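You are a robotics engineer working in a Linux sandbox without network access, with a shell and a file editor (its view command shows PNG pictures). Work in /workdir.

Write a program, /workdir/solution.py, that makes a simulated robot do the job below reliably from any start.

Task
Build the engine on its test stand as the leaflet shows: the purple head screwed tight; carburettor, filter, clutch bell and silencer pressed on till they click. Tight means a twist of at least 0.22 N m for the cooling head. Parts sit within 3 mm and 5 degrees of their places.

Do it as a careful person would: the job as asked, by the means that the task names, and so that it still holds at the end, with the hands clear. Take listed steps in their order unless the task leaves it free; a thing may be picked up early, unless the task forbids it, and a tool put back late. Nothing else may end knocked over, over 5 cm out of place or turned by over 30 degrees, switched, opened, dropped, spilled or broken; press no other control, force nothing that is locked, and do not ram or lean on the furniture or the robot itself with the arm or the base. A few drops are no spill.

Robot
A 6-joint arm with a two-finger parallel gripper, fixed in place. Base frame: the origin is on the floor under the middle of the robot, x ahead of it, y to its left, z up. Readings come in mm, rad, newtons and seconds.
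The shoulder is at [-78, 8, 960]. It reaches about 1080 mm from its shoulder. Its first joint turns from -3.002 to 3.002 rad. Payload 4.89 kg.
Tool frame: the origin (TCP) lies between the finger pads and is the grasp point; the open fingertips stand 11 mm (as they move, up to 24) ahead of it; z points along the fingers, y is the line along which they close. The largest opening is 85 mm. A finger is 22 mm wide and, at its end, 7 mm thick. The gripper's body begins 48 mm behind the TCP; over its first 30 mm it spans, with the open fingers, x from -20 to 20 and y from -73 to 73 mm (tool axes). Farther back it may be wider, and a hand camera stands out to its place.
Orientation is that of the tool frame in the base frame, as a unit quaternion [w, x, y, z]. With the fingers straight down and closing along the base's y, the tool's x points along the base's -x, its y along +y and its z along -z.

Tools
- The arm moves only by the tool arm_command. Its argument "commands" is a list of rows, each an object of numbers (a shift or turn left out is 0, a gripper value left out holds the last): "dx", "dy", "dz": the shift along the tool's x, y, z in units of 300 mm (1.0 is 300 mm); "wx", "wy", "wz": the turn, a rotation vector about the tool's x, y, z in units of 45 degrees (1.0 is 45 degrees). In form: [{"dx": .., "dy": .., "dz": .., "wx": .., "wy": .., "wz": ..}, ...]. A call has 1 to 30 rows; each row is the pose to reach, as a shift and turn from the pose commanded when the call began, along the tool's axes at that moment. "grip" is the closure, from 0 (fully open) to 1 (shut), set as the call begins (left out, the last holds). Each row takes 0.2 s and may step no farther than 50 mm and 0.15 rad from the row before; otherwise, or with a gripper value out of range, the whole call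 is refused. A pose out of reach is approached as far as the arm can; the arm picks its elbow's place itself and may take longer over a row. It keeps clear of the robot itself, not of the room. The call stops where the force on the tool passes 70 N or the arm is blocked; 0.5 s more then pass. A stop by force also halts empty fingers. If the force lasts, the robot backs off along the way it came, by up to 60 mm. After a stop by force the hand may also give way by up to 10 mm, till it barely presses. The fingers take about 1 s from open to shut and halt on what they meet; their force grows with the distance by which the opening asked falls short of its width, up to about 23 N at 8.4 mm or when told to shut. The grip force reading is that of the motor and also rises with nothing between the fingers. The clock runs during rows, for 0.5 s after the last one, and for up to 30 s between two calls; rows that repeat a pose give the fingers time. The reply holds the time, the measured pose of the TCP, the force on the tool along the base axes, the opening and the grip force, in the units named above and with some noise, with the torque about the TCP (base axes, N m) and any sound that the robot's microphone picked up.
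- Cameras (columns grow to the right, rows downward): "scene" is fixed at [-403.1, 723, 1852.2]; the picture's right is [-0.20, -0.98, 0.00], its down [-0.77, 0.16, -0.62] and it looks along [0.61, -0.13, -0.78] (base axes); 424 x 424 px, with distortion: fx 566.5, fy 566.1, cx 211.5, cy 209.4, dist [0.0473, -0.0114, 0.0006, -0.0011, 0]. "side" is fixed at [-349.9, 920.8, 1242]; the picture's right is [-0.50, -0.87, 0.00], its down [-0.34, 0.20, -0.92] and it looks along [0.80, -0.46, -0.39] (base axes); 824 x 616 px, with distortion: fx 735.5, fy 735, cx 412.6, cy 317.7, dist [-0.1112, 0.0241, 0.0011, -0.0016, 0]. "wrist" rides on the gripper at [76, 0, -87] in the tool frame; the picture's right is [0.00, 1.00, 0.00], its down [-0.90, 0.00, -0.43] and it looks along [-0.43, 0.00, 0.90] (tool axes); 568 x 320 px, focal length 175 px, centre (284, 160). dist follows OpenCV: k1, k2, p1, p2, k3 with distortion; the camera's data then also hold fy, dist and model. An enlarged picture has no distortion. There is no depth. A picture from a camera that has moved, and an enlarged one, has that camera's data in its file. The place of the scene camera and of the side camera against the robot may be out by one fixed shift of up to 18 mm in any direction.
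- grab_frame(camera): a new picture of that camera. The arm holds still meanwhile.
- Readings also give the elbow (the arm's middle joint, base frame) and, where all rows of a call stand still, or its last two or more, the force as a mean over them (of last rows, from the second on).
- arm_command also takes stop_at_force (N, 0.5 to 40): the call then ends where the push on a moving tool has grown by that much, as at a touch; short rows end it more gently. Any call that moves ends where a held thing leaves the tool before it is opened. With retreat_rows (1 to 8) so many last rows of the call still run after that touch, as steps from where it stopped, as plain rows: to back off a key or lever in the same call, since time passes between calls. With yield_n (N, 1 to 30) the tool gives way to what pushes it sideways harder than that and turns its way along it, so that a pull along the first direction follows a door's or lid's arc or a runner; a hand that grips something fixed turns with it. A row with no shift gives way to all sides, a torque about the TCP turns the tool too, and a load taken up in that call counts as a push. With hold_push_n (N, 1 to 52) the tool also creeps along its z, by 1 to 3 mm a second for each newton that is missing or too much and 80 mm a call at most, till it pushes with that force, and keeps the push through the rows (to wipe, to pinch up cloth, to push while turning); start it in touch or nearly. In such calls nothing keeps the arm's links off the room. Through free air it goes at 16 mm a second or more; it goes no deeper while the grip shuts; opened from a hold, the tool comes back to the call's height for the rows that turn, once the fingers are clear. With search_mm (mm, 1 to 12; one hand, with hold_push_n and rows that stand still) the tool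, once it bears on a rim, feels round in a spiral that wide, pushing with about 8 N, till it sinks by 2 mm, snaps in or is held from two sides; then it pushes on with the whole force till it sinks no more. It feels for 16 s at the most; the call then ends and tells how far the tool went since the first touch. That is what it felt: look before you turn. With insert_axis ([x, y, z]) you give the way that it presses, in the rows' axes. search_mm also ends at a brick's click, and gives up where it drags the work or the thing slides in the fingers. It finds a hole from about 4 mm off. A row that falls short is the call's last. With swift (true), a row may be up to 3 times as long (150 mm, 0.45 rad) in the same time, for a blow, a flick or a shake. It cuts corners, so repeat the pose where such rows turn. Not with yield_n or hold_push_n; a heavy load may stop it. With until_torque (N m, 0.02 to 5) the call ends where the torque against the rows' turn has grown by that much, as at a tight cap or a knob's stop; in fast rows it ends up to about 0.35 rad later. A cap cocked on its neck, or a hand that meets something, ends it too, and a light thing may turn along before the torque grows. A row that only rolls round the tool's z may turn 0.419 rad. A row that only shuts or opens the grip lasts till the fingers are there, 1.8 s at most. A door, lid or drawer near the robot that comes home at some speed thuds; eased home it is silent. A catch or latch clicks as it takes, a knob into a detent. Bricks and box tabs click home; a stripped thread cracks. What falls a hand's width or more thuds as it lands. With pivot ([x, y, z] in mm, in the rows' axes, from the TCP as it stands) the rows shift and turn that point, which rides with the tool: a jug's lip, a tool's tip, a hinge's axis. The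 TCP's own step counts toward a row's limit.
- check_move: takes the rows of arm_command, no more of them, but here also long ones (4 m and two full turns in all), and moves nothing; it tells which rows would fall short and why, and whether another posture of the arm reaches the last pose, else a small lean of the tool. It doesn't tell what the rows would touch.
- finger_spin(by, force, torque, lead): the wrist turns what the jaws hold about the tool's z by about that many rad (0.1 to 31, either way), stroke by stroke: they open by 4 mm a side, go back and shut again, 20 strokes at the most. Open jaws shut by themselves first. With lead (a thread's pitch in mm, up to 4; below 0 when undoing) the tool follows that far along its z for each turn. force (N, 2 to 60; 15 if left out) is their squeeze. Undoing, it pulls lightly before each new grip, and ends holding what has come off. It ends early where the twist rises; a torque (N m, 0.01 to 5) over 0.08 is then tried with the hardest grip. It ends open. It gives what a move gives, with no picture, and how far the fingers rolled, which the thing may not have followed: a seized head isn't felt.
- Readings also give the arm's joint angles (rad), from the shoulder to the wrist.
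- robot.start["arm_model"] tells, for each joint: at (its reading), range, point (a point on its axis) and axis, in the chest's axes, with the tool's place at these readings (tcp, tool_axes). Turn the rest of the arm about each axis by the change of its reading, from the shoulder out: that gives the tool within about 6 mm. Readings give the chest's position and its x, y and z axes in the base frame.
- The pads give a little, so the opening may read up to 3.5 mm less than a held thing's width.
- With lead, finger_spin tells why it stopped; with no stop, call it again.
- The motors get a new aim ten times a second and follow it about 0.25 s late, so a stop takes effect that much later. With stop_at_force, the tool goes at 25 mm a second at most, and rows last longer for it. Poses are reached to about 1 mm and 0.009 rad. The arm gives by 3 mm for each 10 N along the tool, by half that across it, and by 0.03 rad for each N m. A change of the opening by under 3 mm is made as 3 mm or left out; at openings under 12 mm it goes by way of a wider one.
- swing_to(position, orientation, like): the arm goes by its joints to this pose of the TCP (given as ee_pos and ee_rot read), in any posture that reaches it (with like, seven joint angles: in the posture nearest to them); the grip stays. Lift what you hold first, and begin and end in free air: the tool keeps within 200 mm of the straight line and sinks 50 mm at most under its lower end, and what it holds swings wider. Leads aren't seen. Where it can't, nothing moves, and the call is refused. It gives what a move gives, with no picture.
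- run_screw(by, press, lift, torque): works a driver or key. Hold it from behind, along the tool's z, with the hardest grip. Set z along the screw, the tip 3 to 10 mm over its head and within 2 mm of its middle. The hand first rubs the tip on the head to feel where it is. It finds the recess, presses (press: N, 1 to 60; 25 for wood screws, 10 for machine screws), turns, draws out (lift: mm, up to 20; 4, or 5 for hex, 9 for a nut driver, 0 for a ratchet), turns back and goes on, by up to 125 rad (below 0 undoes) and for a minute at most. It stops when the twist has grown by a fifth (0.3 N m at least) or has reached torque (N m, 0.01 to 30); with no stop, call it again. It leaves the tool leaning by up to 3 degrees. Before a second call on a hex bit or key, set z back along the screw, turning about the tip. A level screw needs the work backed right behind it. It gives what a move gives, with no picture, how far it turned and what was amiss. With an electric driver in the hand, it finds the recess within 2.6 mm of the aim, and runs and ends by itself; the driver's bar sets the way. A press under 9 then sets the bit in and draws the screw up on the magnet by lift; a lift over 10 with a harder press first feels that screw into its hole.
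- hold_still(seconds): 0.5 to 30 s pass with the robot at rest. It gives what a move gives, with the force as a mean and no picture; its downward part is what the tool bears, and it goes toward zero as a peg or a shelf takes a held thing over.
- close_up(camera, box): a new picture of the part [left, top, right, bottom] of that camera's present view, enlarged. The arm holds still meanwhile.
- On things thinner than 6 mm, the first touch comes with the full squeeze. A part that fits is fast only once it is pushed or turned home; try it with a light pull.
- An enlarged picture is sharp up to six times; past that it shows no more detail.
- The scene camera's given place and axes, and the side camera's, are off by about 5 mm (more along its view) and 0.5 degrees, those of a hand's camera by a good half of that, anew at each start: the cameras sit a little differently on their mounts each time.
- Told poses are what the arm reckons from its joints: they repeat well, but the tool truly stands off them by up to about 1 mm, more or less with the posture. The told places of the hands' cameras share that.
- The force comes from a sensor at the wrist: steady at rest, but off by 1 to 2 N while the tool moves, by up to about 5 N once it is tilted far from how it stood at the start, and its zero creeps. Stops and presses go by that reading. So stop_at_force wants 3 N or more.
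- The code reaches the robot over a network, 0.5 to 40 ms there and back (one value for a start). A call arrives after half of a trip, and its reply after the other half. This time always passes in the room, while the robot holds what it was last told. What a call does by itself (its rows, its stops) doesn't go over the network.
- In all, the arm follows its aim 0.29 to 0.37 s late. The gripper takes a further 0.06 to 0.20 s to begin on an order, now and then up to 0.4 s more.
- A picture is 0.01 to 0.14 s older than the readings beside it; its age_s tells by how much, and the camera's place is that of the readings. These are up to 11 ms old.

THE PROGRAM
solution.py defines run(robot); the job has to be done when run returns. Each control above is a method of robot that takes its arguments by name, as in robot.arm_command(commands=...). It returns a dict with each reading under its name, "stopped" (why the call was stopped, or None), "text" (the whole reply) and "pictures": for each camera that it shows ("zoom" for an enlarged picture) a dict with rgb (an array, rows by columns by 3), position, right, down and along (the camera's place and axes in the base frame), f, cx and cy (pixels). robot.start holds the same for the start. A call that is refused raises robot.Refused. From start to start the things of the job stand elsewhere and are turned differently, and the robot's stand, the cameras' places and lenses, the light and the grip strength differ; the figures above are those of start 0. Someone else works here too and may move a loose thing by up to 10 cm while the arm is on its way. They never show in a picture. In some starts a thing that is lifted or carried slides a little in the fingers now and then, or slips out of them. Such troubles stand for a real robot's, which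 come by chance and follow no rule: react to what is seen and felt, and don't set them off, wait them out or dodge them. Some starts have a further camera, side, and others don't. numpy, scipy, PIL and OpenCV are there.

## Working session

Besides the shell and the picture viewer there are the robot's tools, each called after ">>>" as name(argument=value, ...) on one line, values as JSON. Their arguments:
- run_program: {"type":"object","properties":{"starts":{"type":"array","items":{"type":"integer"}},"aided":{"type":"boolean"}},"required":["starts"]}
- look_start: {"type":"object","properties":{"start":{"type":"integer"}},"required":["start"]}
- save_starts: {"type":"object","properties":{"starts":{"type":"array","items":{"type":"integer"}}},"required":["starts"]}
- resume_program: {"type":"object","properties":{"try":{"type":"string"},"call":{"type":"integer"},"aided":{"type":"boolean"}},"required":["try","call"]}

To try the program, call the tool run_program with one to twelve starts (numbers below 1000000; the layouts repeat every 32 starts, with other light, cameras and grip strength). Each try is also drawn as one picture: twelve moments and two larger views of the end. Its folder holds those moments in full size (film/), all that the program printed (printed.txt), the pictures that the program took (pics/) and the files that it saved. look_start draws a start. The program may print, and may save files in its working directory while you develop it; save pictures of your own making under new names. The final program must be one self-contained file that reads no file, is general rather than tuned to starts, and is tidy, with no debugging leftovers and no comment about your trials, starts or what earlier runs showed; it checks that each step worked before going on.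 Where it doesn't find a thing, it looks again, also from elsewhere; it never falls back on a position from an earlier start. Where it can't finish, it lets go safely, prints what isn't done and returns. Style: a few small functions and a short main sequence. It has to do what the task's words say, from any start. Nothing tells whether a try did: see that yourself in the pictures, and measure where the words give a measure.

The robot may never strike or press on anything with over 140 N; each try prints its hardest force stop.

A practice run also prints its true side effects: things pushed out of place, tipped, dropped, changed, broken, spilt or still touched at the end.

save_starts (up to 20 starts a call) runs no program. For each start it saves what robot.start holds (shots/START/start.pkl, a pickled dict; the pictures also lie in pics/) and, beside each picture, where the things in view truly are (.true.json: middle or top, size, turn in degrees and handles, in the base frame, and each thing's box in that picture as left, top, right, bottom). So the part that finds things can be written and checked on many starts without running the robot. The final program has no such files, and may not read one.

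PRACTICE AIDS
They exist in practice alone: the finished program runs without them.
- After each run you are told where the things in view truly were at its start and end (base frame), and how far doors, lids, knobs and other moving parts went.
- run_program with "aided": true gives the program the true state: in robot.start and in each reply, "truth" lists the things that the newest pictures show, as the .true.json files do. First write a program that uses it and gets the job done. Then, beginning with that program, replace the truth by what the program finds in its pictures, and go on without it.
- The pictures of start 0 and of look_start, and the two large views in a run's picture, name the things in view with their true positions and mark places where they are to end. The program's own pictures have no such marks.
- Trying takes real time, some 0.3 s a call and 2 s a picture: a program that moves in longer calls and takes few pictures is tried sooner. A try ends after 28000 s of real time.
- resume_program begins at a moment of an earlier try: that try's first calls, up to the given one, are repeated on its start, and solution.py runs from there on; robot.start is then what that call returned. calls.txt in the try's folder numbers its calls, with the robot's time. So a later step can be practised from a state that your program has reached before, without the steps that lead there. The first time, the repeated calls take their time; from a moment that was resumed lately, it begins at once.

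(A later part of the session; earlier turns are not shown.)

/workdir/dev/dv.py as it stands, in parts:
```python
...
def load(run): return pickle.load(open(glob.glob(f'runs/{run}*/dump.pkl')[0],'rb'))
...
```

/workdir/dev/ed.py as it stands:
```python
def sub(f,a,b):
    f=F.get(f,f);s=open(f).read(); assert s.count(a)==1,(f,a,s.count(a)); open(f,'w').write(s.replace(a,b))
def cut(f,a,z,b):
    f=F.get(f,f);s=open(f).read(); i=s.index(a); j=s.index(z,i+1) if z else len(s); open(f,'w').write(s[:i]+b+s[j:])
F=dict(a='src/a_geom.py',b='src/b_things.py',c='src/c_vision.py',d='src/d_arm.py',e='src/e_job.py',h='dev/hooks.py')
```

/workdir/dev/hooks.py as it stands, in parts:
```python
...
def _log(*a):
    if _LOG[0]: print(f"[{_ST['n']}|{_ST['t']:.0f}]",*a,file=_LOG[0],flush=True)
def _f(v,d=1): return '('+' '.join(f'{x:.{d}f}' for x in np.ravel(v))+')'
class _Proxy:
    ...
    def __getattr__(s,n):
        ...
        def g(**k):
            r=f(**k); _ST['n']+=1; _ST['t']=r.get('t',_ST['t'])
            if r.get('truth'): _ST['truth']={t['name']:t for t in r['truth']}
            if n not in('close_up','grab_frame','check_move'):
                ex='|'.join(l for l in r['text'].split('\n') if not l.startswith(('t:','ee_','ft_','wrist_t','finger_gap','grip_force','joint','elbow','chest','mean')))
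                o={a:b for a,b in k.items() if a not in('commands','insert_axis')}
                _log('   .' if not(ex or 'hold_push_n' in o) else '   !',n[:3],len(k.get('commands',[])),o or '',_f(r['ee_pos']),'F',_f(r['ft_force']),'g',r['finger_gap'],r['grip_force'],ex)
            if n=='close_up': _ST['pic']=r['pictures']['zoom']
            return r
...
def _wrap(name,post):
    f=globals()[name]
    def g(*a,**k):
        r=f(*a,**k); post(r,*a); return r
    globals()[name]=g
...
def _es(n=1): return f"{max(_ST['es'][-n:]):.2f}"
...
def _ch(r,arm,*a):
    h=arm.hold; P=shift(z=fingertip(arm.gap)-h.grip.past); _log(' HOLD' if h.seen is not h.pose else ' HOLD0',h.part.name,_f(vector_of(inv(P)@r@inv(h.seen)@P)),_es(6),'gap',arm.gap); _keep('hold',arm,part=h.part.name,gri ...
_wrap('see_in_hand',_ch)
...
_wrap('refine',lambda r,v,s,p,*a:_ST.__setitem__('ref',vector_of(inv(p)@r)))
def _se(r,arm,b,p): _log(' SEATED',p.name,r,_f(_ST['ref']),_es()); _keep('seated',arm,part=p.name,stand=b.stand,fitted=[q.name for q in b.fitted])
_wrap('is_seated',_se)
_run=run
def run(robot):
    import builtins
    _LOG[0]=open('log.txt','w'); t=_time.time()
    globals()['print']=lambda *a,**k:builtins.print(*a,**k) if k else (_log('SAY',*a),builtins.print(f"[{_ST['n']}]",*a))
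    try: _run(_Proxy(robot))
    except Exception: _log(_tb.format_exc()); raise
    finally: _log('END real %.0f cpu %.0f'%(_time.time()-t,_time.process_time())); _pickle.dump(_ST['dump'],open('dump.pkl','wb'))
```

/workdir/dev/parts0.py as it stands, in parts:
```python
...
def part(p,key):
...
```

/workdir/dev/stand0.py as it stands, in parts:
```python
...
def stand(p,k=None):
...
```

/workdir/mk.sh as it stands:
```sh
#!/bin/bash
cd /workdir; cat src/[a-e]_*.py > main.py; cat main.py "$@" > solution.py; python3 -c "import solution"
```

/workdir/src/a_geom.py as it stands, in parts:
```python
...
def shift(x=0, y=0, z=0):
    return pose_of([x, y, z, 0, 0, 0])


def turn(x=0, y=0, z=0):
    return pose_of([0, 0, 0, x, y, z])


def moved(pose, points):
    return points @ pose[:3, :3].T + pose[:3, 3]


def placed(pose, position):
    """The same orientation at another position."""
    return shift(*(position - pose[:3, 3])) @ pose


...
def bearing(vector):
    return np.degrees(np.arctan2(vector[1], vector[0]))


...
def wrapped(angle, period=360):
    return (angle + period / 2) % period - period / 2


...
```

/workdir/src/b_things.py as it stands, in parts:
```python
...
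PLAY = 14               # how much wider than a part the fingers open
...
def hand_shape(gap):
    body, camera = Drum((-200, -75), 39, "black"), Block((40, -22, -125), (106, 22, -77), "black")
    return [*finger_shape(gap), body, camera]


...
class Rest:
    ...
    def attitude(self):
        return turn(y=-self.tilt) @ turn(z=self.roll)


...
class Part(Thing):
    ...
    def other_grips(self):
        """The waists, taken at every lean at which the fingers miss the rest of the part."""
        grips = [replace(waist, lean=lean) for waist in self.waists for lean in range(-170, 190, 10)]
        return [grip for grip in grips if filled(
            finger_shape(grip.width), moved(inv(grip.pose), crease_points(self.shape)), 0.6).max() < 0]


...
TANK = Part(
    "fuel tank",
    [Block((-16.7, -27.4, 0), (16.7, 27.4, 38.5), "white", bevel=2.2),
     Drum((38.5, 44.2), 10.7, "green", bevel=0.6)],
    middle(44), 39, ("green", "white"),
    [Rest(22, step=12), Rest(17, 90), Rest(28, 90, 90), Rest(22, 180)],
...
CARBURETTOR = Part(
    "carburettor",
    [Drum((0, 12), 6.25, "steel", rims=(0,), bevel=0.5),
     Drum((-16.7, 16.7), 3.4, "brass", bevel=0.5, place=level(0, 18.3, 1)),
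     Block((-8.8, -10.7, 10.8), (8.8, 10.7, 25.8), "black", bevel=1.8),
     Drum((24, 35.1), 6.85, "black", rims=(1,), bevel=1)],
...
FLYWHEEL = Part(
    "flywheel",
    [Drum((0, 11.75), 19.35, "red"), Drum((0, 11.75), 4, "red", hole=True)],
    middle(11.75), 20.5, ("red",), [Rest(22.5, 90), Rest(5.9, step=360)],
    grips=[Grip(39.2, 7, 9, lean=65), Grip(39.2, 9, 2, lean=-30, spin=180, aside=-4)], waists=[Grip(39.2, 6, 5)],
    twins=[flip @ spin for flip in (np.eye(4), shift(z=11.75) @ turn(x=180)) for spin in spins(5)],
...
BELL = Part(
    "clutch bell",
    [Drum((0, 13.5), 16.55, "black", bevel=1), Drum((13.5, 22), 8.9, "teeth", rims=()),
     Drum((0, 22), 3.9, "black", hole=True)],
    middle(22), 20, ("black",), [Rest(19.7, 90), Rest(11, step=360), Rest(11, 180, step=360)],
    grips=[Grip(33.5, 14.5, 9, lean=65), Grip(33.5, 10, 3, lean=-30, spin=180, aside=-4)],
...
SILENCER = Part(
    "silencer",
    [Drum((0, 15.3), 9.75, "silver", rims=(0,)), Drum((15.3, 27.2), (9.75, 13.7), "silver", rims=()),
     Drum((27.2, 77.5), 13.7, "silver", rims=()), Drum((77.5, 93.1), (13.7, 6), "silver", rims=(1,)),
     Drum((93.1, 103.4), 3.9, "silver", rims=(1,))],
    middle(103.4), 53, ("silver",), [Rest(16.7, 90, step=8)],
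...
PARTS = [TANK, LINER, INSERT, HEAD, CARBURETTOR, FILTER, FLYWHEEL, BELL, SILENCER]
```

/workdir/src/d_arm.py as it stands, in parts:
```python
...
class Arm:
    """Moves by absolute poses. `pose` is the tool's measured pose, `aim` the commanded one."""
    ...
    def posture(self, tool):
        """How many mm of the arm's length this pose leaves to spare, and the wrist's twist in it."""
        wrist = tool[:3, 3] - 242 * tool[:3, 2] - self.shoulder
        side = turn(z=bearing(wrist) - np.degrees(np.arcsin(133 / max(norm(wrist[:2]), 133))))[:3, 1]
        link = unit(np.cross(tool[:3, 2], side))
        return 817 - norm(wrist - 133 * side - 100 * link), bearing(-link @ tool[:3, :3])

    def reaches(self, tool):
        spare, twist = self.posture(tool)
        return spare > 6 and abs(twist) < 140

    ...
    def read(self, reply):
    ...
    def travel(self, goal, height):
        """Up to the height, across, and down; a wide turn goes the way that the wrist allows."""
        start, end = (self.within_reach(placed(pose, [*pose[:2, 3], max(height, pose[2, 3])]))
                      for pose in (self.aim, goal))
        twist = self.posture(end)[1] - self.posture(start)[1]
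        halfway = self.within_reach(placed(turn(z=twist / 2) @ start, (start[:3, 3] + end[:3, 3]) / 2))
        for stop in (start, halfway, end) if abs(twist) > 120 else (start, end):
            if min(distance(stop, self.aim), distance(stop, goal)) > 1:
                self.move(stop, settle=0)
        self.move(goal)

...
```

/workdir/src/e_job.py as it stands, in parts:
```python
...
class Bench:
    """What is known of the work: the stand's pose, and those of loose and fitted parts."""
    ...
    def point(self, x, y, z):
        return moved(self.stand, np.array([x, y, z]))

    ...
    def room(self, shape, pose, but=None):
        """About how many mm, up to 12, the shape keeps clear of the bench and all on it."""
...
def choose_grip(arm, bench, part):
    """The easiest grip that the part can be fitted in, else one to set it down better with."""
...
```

```bash
cd /workdir && export OMP_NUM_THREADS=1 && python3 - <<'EOF'
exec(open('dev/ed.py').read())
sub('d','spare > 6 and abs(twist) < 140','spare > 4 and abs(twist) < 165')
sub('b','range(-170, 190, 10)','range(-175, 185, 5)')
cut('d','        halfway = self','            if min(distance','''        shares = np.linspace(0, 1, int(abs(twist) / 120) + 1, endpoint=False)
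        between = [placed(turn(z=share * twist) @ start, (start + share * (end - start))[:3, 3]) for share in shares]
        for stop in map(self.within_reach, [*between, end]):
''')
EOF
./mk.sh dev/hooks.py; cat > dev/plan.py <<'EOF'
from dv import *
import time
def truth(s):
    T={}
    for f in glob.glob(f'shots/{s}/pics/*.true.json'):
        j=json.load(open(f));j=j if isinstance(j,list) else j.get('things',j)
        for t in j: T[t['name']]=t
    return T
def scene(s):
    T=truth(s);c=lambda n:np.array(T[n].get('centre',T[n].get('middle')))
    yaw=45 if abs(wrapped(bearing(c('clutch bell')-c('flywheel'))-45))<20 else 0
    b=Bench();b.stand=shift(*c('flywheel')[:2],740)@turn(z=yaw)@shift(80,195);b.bare=[b.point(-160,-330,0)]
    for P in PARTS:
        if P.name not in T: continue
        a=[v for k,v in T[P.name].items() if 'turn' in k or 'yaw' in k][0]
        z={TANK:a+90,CARBURETTOR:a,FLYWHEEL:yaw+90,BELL:yaw+90,SILENCER:yaw-90}.get(P,0)
        b.loose[P]=shift(*c(P.name))@turn(z=z)@P.rests[0].attitude@shift(*-P.centre)
    return b,T
if __name__=='__main__':
  class R: start=pickle.load(open('shots/1/start.pkl','rb'))
  arm=Arm(R)
  for s in range(32):
    b,T=scene(s);out=[]
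    if 'engine leaflet' in T and s<9: print(T['engine leaflet'])
    for P in PARTS:
        if P not in b.loose: out.append('no '+P.name);continue
        at=moved(inv(b.stand)@b.loose[P],P.centre)[:2].round();t=time.time()
        try:
            g,tool=choose_grip(arm,b,P);room=b.room(hand_shape(g.width+PLAY),tool,P)
            if g not in P.grips or room<8 or abs(tool[2,1])>.01 or abs(arm.posture(tool)[1])>125: out.append(f"{P.name[-5:]}{at} w{g.width} l{g.lean} p{np.round(arm.posture(tool))} r{np.degrees(tool[2,1]):.0f} room{room} {time.time()-t:.0f}s")
        except Trouble: out.append(f'FAIL {P.name}{at}')
        b.loose.pop(P,0);b.fitted.append(P)
    if out: print(s,*out,sep=' | ',flush=True)
EOF
timeout 560 python3 dev/plan.py
```

```text
1 |  tank[83. 21.] w56 l10 p[   9. -159.] r0 room12 0s | encer[-20. 233.] w27.3 l90 p[  22. -112.] r10 room12 0s
4 | liner[ 66. -73.] w28.5 l-10 p[26.  4.] r0 room12 1s | ilter[  6. 122.] w29.3 l-5 p[28.  7.] r0 room12 1s | encer[-20. 233.] w27.3 l90 p[  16. -105.] r5 room12 0s
6 | liner[ 83. 148.] w28.5 l-15 p[23.  6.] r0 room12 1s | ettor[ 84. 259.] w33.6 l-25 p[ 11. -20.] r0 room12 0s
8 | liner[ 61. 102.] w28.5 l-10 p[34. -7.] r0 room12 1s
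9 | liner[78. 78.] w28.5 l-10 p[24. -5.] r0 room12 1s
10 | liner[ 85. -64.] w28.5 l-5 p[17.  4.] r0 room12 1s | nsert[ 105. -199.] w28.7 l-10 p[26. -3.] r0 room12 1s |  head[ 59. 199.] w51.5 l-15 p[28.  3.] r0 room12 1s
11 |  tank[  50. -295.] w56 l-5 p[24. 46.] r0 room12 0s |  head[78. 65.] w51.5 l-10 p[35. -1.] r0 room12 1s | ilter[  86. -153.] w29.3 l-5 p[15. -2.] r0 room12 1s
12 |  head[111. 179.] w51.5 l-10 p[27.  3.] r0 room12 2s
13 | liner[ 76. 146.] w28.5 l-5 p[19.  3.] r0 room12 2s | nsert[128.  79.] w28.7 l-10 p[18. -8.] r0 room12 2s
14 | liner[ 73. -17.] w28.5 l-5 p[29.  4.] r0 room12 1s
16 | encer[-20. 233.] w27.3 l90 p[  22. -112.] r10 room12 0s
17 |  tank[  78. -131.] w34 l-5 p[21. -6.] r0 room12 0s | nsert[85. 98.] w28.7 l-5 p[17.  0.] r0 room12 2s
25 |  head[ 67. 147.] w51.5 l-5 p[18. -3.] r0 room12 2s
26 |  head[ 61. 151.] w51.5 l-10 p[22.  6.] r0 room12 1s
29 | liner[120. 120.] w28.5 l-30 p[16.  8.] r0 room12 0s | nsert[  53. -146.] w28.7 l-10 p[37.  9.] r0 room12 2s | encer[-20. 233.] w27.3 l90 p[  16. -105.] r5 room12 0s
```

```bash
cd /workdir && export OMP_NUM_THREADS=1 && python3 - <<'EOF'
exec(open('dev/ed.py').read())
sub('h',"            if r.get('truth'): _ST['truth']={t['name']:t for t in r['truth']}\n","""            for t in r.get('truth') or []:
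                T=_ST.setdefault('truth',{}); o=T.get(t['name']); T[t['name']]=t; h=_ST['arm'].hold
                if o and norm(np.subtract(o['centre'],t['centre']))>3 and not(h and h.part.name==t['name']) and not _ST.get('quiet'): _log('MOVED',t['name'],_f(o['centre'],0),_f(t['centre'],0))
""")
sub('h',"_wrap('is_seated',_se)\n","""_wrap('is_seated',_se)
_is=is_seated
def is_seated(*a):
    _ST['quiet']=True
    try: return _is(*a)
    finally: _ST['quiet']=False
def _tr(name,frame,ref):
    t=_ST.get('truth',{}).get(name)
    return 'true '+_f(moved(inv(frame),np.array(t['centre']))-ref) if t else ''
""")
sub('h',"_es(6),'gap',arm.gap)","_es(6),'gap',arm.gap,_tr(h.part.name,arm.pose,moved(h.pose,h.part.centre)))")
sub('h',"p.name,r,_f(_ST['ref']),_es())","p.name,r,_f(_ST['ref']),_es(),_tr(p.name,b.stand@p.seat,p.centre))")
EOF
./mk.sh dev/hooks.py
```

```text
(no output)
```

>>> run_program(starts=[1,2,3,4,5,6,7,29], aided=true)

```text
start 1: the program ran to its end; ended at 740 s after 312 calls; force stops 0; side effects: none; picture: runs/012_start1/film.png
truly, at the start (base frame, mm): cylinder liner middle [508.0, 483.0, 755.0], turned 70.0 degrees; glow plug insert middle [426.0, 527.0, 751.0], turned 10.0 degrees; flywheel middle [573.0, 565.0, 763.0], turned 135.0 degrees; fuel tank middle [535.0, 833.0, 762.0], turned -17.0 degrees; cooling head middle [268.0, 786.0, 764.0], turned 15.0 degrees; carburettor middle [338.0, 615.0, 758.0], turned 8.0 degrees; air filter middle [705.0, 562.0, 758.0], turned 61.0 degrees; silencer middle [313.0, 910.0, 757.0], turned -45.0 degrees; clutch bell middle [644.0, 629.0, 760.0], turned 135.0 degrees
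truly, at the end (base frame, mm): cylinder liner middle [491.0, 760.0, 827.0], turned 84.0 degrees; glow plug insert middle [491.0, 760.0, 848.0], turned 10.0 degrees; flywheel middle [546.0, 705.0, 790.0], turned -135.0 degrees; fuel tank middle [468.0, 688.0, 770.0], turned 135.0 degrees; cooling head middle [491.0, 760.0, 857.0], turned -24.0 degrees; carburettor middle [530.0, 722.0, 822.0], turned 135.0 degrees; air filter middle [530.0, 722.0, 848.0], turned 166.0 degrees; silencer middle [435.0, 816.0, 816.0], turned 45.0 degrees; clutch bell middle [558.0, 693.0, 790.0], turned 45.0 degrees; engine leaflet middle [725.0, 852.0, 873.0], turned -44.0 degrees; wide model wheel middle [226.0, 1089.0, 776.0], turned -45.0 degrees; wide model wheel middle [301.0, 1163.0, 776.0], turned -20.0 degrees
[36] fuel tank: it is no longer where it was seen
[258] NOT SEATED flywheel
[285] NOT SEATED clutch bell

start 2: the program ran to its end; ended at 616 s after 261 calls; force stops 0; side effects: none; picture: runs/012_start2/film.png
truly, at the start (base frame, mm): cylinder liner middle [578.0, 412.0, 755.0], turned -32.0 degrees; glow plug insert middle [399.0, 571.0, 751.0], turned 82.0 degrees; flywheel middle [680.0, 388.0, 763.0], turned 135.0 degrees; fuel tank middle [656.0, 305.0, 762.0], turned 119.0 degrees; cooling head middle [518.0, 683.0, 764.0], turned -89.0 degrees; carburettor middle [343.0, 513.0, 758.0], turned 141.0 degrees; air filter middle [721.0, 508.0, 758.0], turned 180.0 degrees; silencer middle [419.0, 733.0, 757.0], turned -45.0 degrees; clutch bell middle [750.0, 452.0, 760.0], turned 135.0 degrees
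truly, at the end (base frame, mm): cylinder liner middle [597.0, 584.0, 827.0], turned -16.0 degrees; glow plug insert middle [597.0, 584.0, 848.0], turned 82.0 degrees; flywheel middle [652.0, 529.0, 790.0], turned -135.0 degrees; fuel tank middle [574.0, 511.0, 770.0], turned -45.0 degrees; cooling head middle [598.0, 583.0, 857.0], turned -119.0 degrees; carburettor middle [636.0, 545.0, 822.0], turned -45.0 degrees; air filter middle [636.0, 545.0, 848.0], turned -60.0 degrees; silencer middle [541.0, 639.0, 816.0], turned 47.0 degrees; clutch bell middle [664.0, 516.0, 790.0], turned -136.0 degrees; engine leaflet middle [779.0, 737.0, 873.0], turned -38.0 degrees; wide model wheel middle [332.0, 912.0, 776.0], turned -45.0 degrees; wide model wheel middle [407.0, 986.0, 776.0], turned -20.0 degrees
[208] NOT SEATED flywheel
[233] NOT SEATED clutch bell

start 3: the program ran to its end; ended at 783 s after 338 calls; force stops 0; side effects: en bell is still touched; picture: runs/012_start3/film.png
truly, at the start (base frame, mm): cylinder liner middle [501.0, 706.0, 755.0], turned -164.0 degrees; glow plug insert middle [646.0, 578.0, 751.0], turned -108.0 degrees; flywheel middle [609.0, 388.0, 763.0], turned 135.0 degrees; fuel tank middle [540.0, 273.0, 762.0], turned -133.0 degrees; cooling head middle [265.0, 700.0, 764.0], turned -151.0 degrees; carburettor middle [425.0, 546.0, 758.0], turned -83.0 degrees; air filter middle [732.0, 394.0, 758.0], turned -47.0 degrees; silencer middle [349.0, 733.0, 757.0], turned -45.0 degrees; clutch bell middle [680.0, 452.0, 760.0], turned 135.0 degrees
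truly, at the end (base frame, mm): cylinder liner middle [527.0, 583.0, 827.0], turned -166.0 degrees; glow plug insert middle [527.0, 583.0, 848.0], turned -93.0 degrees; flywheel middle [581.0, 529.0, 790.0], turned 45.0 degrees; fuel tank middle [503.0, 511.0, 770.0], turned -45.0 degrees; cooling head middle [527.0, 583.0, 857.0], turned 49.0 degrees; carburettor middle [565.0, 545.0, 822.0], turned -45.0 degrees; air filter middle [565.0, 545.0, 848.0], turned 73.0 degrees; silencer middle [349.0, 733.0, 757.0], turned -45.0 degrees; clutch bell middle [614.0, 498.0, 793.0], turned -126.0 degrees; engine leaflet middle [653.0, 822.0, 873.0], turned -46.0 degrees
truly, parts that move: top desk cabinet drawer slides from 0 (shut) to 315 (open) mm: 0 at the start, 0 to 0 on the way, 0 at the end
[105] cooling head: it slipped out of the fingers
[267] clutch bell: it slipped out of the fingers
[338] clutch bell: it does not go into its place
[338] Stopped: it does not go into its place. Not done: clutch bell, silencer

start 4: the program ran to its end; ended at 421 s after 161 calls; force stops 0; side effects: none; picture: runs/012_start4/film.png
truly, at the start (base frame, mm): cylinder liner middle [1001.0, 66.0, 755.0], turned -148.0 degrees; glow plug insert middle [716.0, 137.0, 751.0], turned -16.0 degrees; flywheel middle [855.0, -56.0, 763.0], turned 90.0 degrees; fuel tank middle [797.0, 13.0, 762.0], turned 66.0 degrees; cooling head middle [783.0, 271.0, 764.0], turned -33.0 degrees; carburettor middle [826.0, 355.0, 758.0], turned -136.0 degrees; air filter middle [941.0, 261.0, 758.0], turned 66.0 degrees; silencer middle [915.0, 372.0, 757.0], turned -90.0 degrees; clutch bell middle [950.0, -61.0, 760.0], turned 90.0 degrees
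truly, at the end (base frame, mm): cylinder liner middle [998.0, 120.0, 753.0], turned -168.0 degrees; glow plug insert middle [716.0, 137.0, 751.0], turned -16.0 degrees; flywheel middle [855.0, -56.0, 763.0], turned 90.0 degrees; fuel tank middle [868.0, 106.0, 770.0], turned 90.0 degrees; cooling head middle [783.0, 271.0, 764.0], turned -33.0 degrees; carburettor middle [826.0, 355.0, 758.0], turned -136.0 degrees; air filter middle [941.0, 261.0, 758.0], turned 66.0 degrees; silencer middle [915.0, 372.0, 757.0], turned -90.0 degrees; clutch bell middle [950.0, -61.0, 760.0], turned 90.0 degrees; wide model wheel middle [980.0, 560.0, 776.0], turned -90.0 degrees; engine leaflet middle [1164.0, 102.0, 873.0], turned -97.0 degrees; wide model wheel middle [1085.0, 560.0, 776.0], turned -65.0 degrees
[71] cylinder liner: it slipped out of the fingers
[102] cylinder liner: the hand cannot get at it
[133] cylinder liner: the hand cannot get at it
[161] cylinder liner: the hand cannot get at it
[161] Stopped: the hand cannot get at it. Not done: cylinder liner, glow plug insert, cooling head, carburettor, air filter, flywheel, clutch bell, silencer

start 5: the program ran to its end; ended at 655 s after 278 calls; force stops 0; side effects: none; picture: runs/012_start5/film.png
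truly, at the start (base frame, mm): cylinder liner middle [198.0, 662.0, 755.0], turned 99.0 degrees; glow plug insert middle [346.0, 417.0, 751.0], turned 58.0 degrees; flywheel middle [573.0, 424.0, 763.0], turned 135.0 degrees; fuel tank middle [582.0, 305.0, 762.0], turned -149.0 degrees; cooling head middle [512.0, 466.0, 764.0], turned 3.0 degrees; carburettor middle [423.0, 745.0, 758.0], turned -105.0 degrees; air filter middle [293.0, 546.0, 758.0], turned 174.0 degrees; silencer middle [313.0, 769.0, 757.0], turned -45.0 degrees; clutch bell middle [644.0, 487.0, 760.0], turned 135.0 degrees
truly, at the end (base frame, mm): cylinder liner middle [492.0, 618.0, 827.0], turned 79.0 degrees; glow plug insert middle [492.0, 618.0, 848.0], turned 58.0 degrees; flywheel middle [546.0, 564.0, 790.0], turned -135.0 degrees; fuel tank middle [468.0, 548.0, 770.0], turned -45.0 degrees; cooling head middle [491.0, 619.0, 857.0], turned 20.0 degrees; carburettor middle [530.0, 581.0, 822.0], turned -45.0 degrees; air filter middle [530.0, 581.0, 848.0], turned -111.0 degrees; silencer middle [435.0, 675.0, 816.0], turned -136.0 degrees; clutch bell middle [558.0, 552.0, 790.0], turned -135.0 degrees; engine leaflet middle [721.0, 774.0, 873.0], turned -61.0 degrees; wide model wheel middle [226.0, 948.0, 776.0], turned -45.0 degrees; wide model wheel middle [301.0, 1022.0, 776.0], turned -20.0 degrees
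truly, parts that move: top desk cabinet drawer slides from 0 (shut) to 315 (open) mm: 0 at the start, 0 to 0 on the way, 0 at the end
[112] cooling head: it slipped out of the fingers
[250] NOT SEATED clutch bell

start 6: the program ran to its end; ended at 624 s after 281 calls; force stops 0; side effects: none; picture: runs/012_start6/film.png
truly, at the start (base frame, mm): cylinder liner middle [517.0, 852.0, 755.0], turned 126.0 degrees; glow plug insert middle [362.0, 773.0, 751.0], turned 86.0 degrees; flywheel middle [644.0, 494.0, 763.0], turned 135.0 degrees; fuel tank middle [552.0, 462.0, 762.0], turned -123.0 degrees; cooling head middle [300.0, 736.0, 764.0], turned -79.0 degrees; carburettor middle [439.0, 931.0, 758.0], turned -139.0 degrees; air filter middle [374.0, 533.0, 758.0], turned 175.0 degrees; silencer middle [384.0, 839.0, 757.0], turned -45.0 degrees; clutch bell middle [715.0, 558.0, 760.0], turned 135.0 degrees
truly, at the end (base frame, mm): cylinder liner middle [562.0, 689.0, 827.0], turned 142.0 degrees; glow plug insert middle [562.0, 690.0, 848.0], turned 72.0 degrees; flywheel middle [617.0, 635.0, 790.0], turned -135.0 degrees; fuel tank middle [539.0, 618.0, 770.0], turned -45.0 degrees; cooling head middle [562.0, 689.0, 857.0], turned -108.0 degrees; carburettor middle [600.0, 651.0, 822.0], turned -45.0 degrees; air filter middle [600.0, 651.0, 848.0], turned -95.0 degrees; silencer middle [506.0, 746.0, 816.0], turned -136.0 degrees; clutch bell middle [629.0, 623.0, 790.0], turned 45.0 degrees; engine leaflet middle [707.0, 903.0, 873.0], turned -48.0 degrees; wide model wheel middle [297.0, 1018.0, 776.0], turned -45.0 degrees; wide model wheel middle [371.0, 1092.0, 776.0], turned -20.0 degrees
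[227] NOT SEATED flywheel
[255] NOT SEATED clutch bell

start 7: the program ran to its end; ended at 606 s after 277 calls; force stops 0; side effects: none; picture: runs/012_start7/film.png
truly, at the start (base frame, mm): cylinder liner middle [655.0, 586.0, 755.0], turned 68.0 degrees; glow plug insert middle [452.0, 433.0, 751.0], turned -161.0 degrees; flywheel middle [609.0, 459.0, 763.0], turned 135.0 degrees; fuel tank middle [547.0, 487.0, 762.0], turned -141.0 degrees; cooling head middle [320.0, 704.0, 764.0], turned -113.0 degrees; carburettor middle [715.0, 475.0, 758.0], turned 167.0 degrees; air filter middle [429.0, 611.0, 758.0], turned -103.0 degrees; silencer middle [349.0, 804.0, 757.0], turned -45.0 degrees; clutch bell middle [680.0, 523.0, 760.0], turned 135.0 degrees
truly, at the end (base frame, mm): cylinder liner middle [527.0, 654.0, 827.0], turned 80.0 degrees; glow plug insert middle [526.0, 654.0, 848.0], turned -146.0 degrees; flywheel middle [581.0, 600.0, 790.0], turned -135.0 degrees; fuel tank middle [503.0, 582.0, 770.0], turned -45.0 degrees; cooling head middle [527.0, 654.0, 857.0], turned 161.0 degrees; carburettor middle [565.0, 616.0, 822.0], turned -45.0 degrees; air filter middle [565.0, 616.0, 848.0], turned 15.0 degrees; silencer middle [471.0, 710.0, 816.0], turned 49.0 degrees; clutch bell middle [594.0, 587.0, 790.0], turned -136.0 degrees; engine leaflet middle [680.0, 803.0, 873.0], turned -41.0 degrees; wide model wheel middle [262.0, 983.0, 776.0], turned -45.0 degrees; wide model wheel middle [336.0, 1057.0, 776.0], turned -20.0 degrees
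[249] NOT SEATED clutch bell

start 29: the program ran to its end; ended at 639 s after 290 calls; force stops 0; side effects: none; picture: runs/012_start29/film.png
truly, at the start (base frame, mm): cylinder liner middle [1055.0, 259.0, 755.0], turned 82.0 degrees; glow plug insert middle [988.0, -7.0, 751.0], turned 128.0 degrees; flywheel middle [855.0, -56.0, 763.0], turned 90.0 degrees; fuel tank middle [951.0, -157.0, 762.0], turned -73.0 degrees; cooling head middle [823.0, 304.0, 764.0], turned -32.0 degrees; carburettor middle [795.0, 24.0, 758.0], turned -132.0 degrees; air filter middle [867.0, 16.0, 758.0], turned 161.0 degrees; silencer middle [915.0, 372.0, 757.0], turned -90.0 degrees; clutch bell middle [950.0, -61.0, 760.0], turned 90.0 degrees
truly, at the end (base frame, mm): cylinder liner middle [935.0, 140.0, 827.0], turned 118.0 degrees; glow plug insert middle [936.0, 140.0, 848.0], turned 97.0 degrees; flywheel middle [935.0, 63.0, 790.0], turned -180.0 degrees; fuel tank middle [868.0, 106.0, 770.0], turned 90.0 degrees; cooling head middle [935.0, 140.0, 857.0], turned -67.0 degrees; carburettor middle [935.0, 86.0, 822.0], turned -90.0 degrees; air filter middle [935.0, 86.0, 848.0], turned -154.0 degrees; silencer middle [935.0, 219.0, 816.0], turned 0.0 degrees; clutch bell middle [935.0, 45.0, 790.0], turned 1.0 degrees; engine leaflet middle [1181.0, 7.0, 873.0], turned -94.0 degrees; wide model wheel middle [980.0, 560.0, 776.0], turned -90.0 degrees; wide model wheel middle [1085.0, 560.0, 776.0], turned -65.0 degrees
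truly, parts that move: top desk cabinet drawer slides from 0 (shut) to 315 (open) mm: 0 at the start, 0 to 0 on the way, 0 at the end
[101] glow plug insert: it is no longer where it was seen
[262] NOT SEATED clutch bell
```

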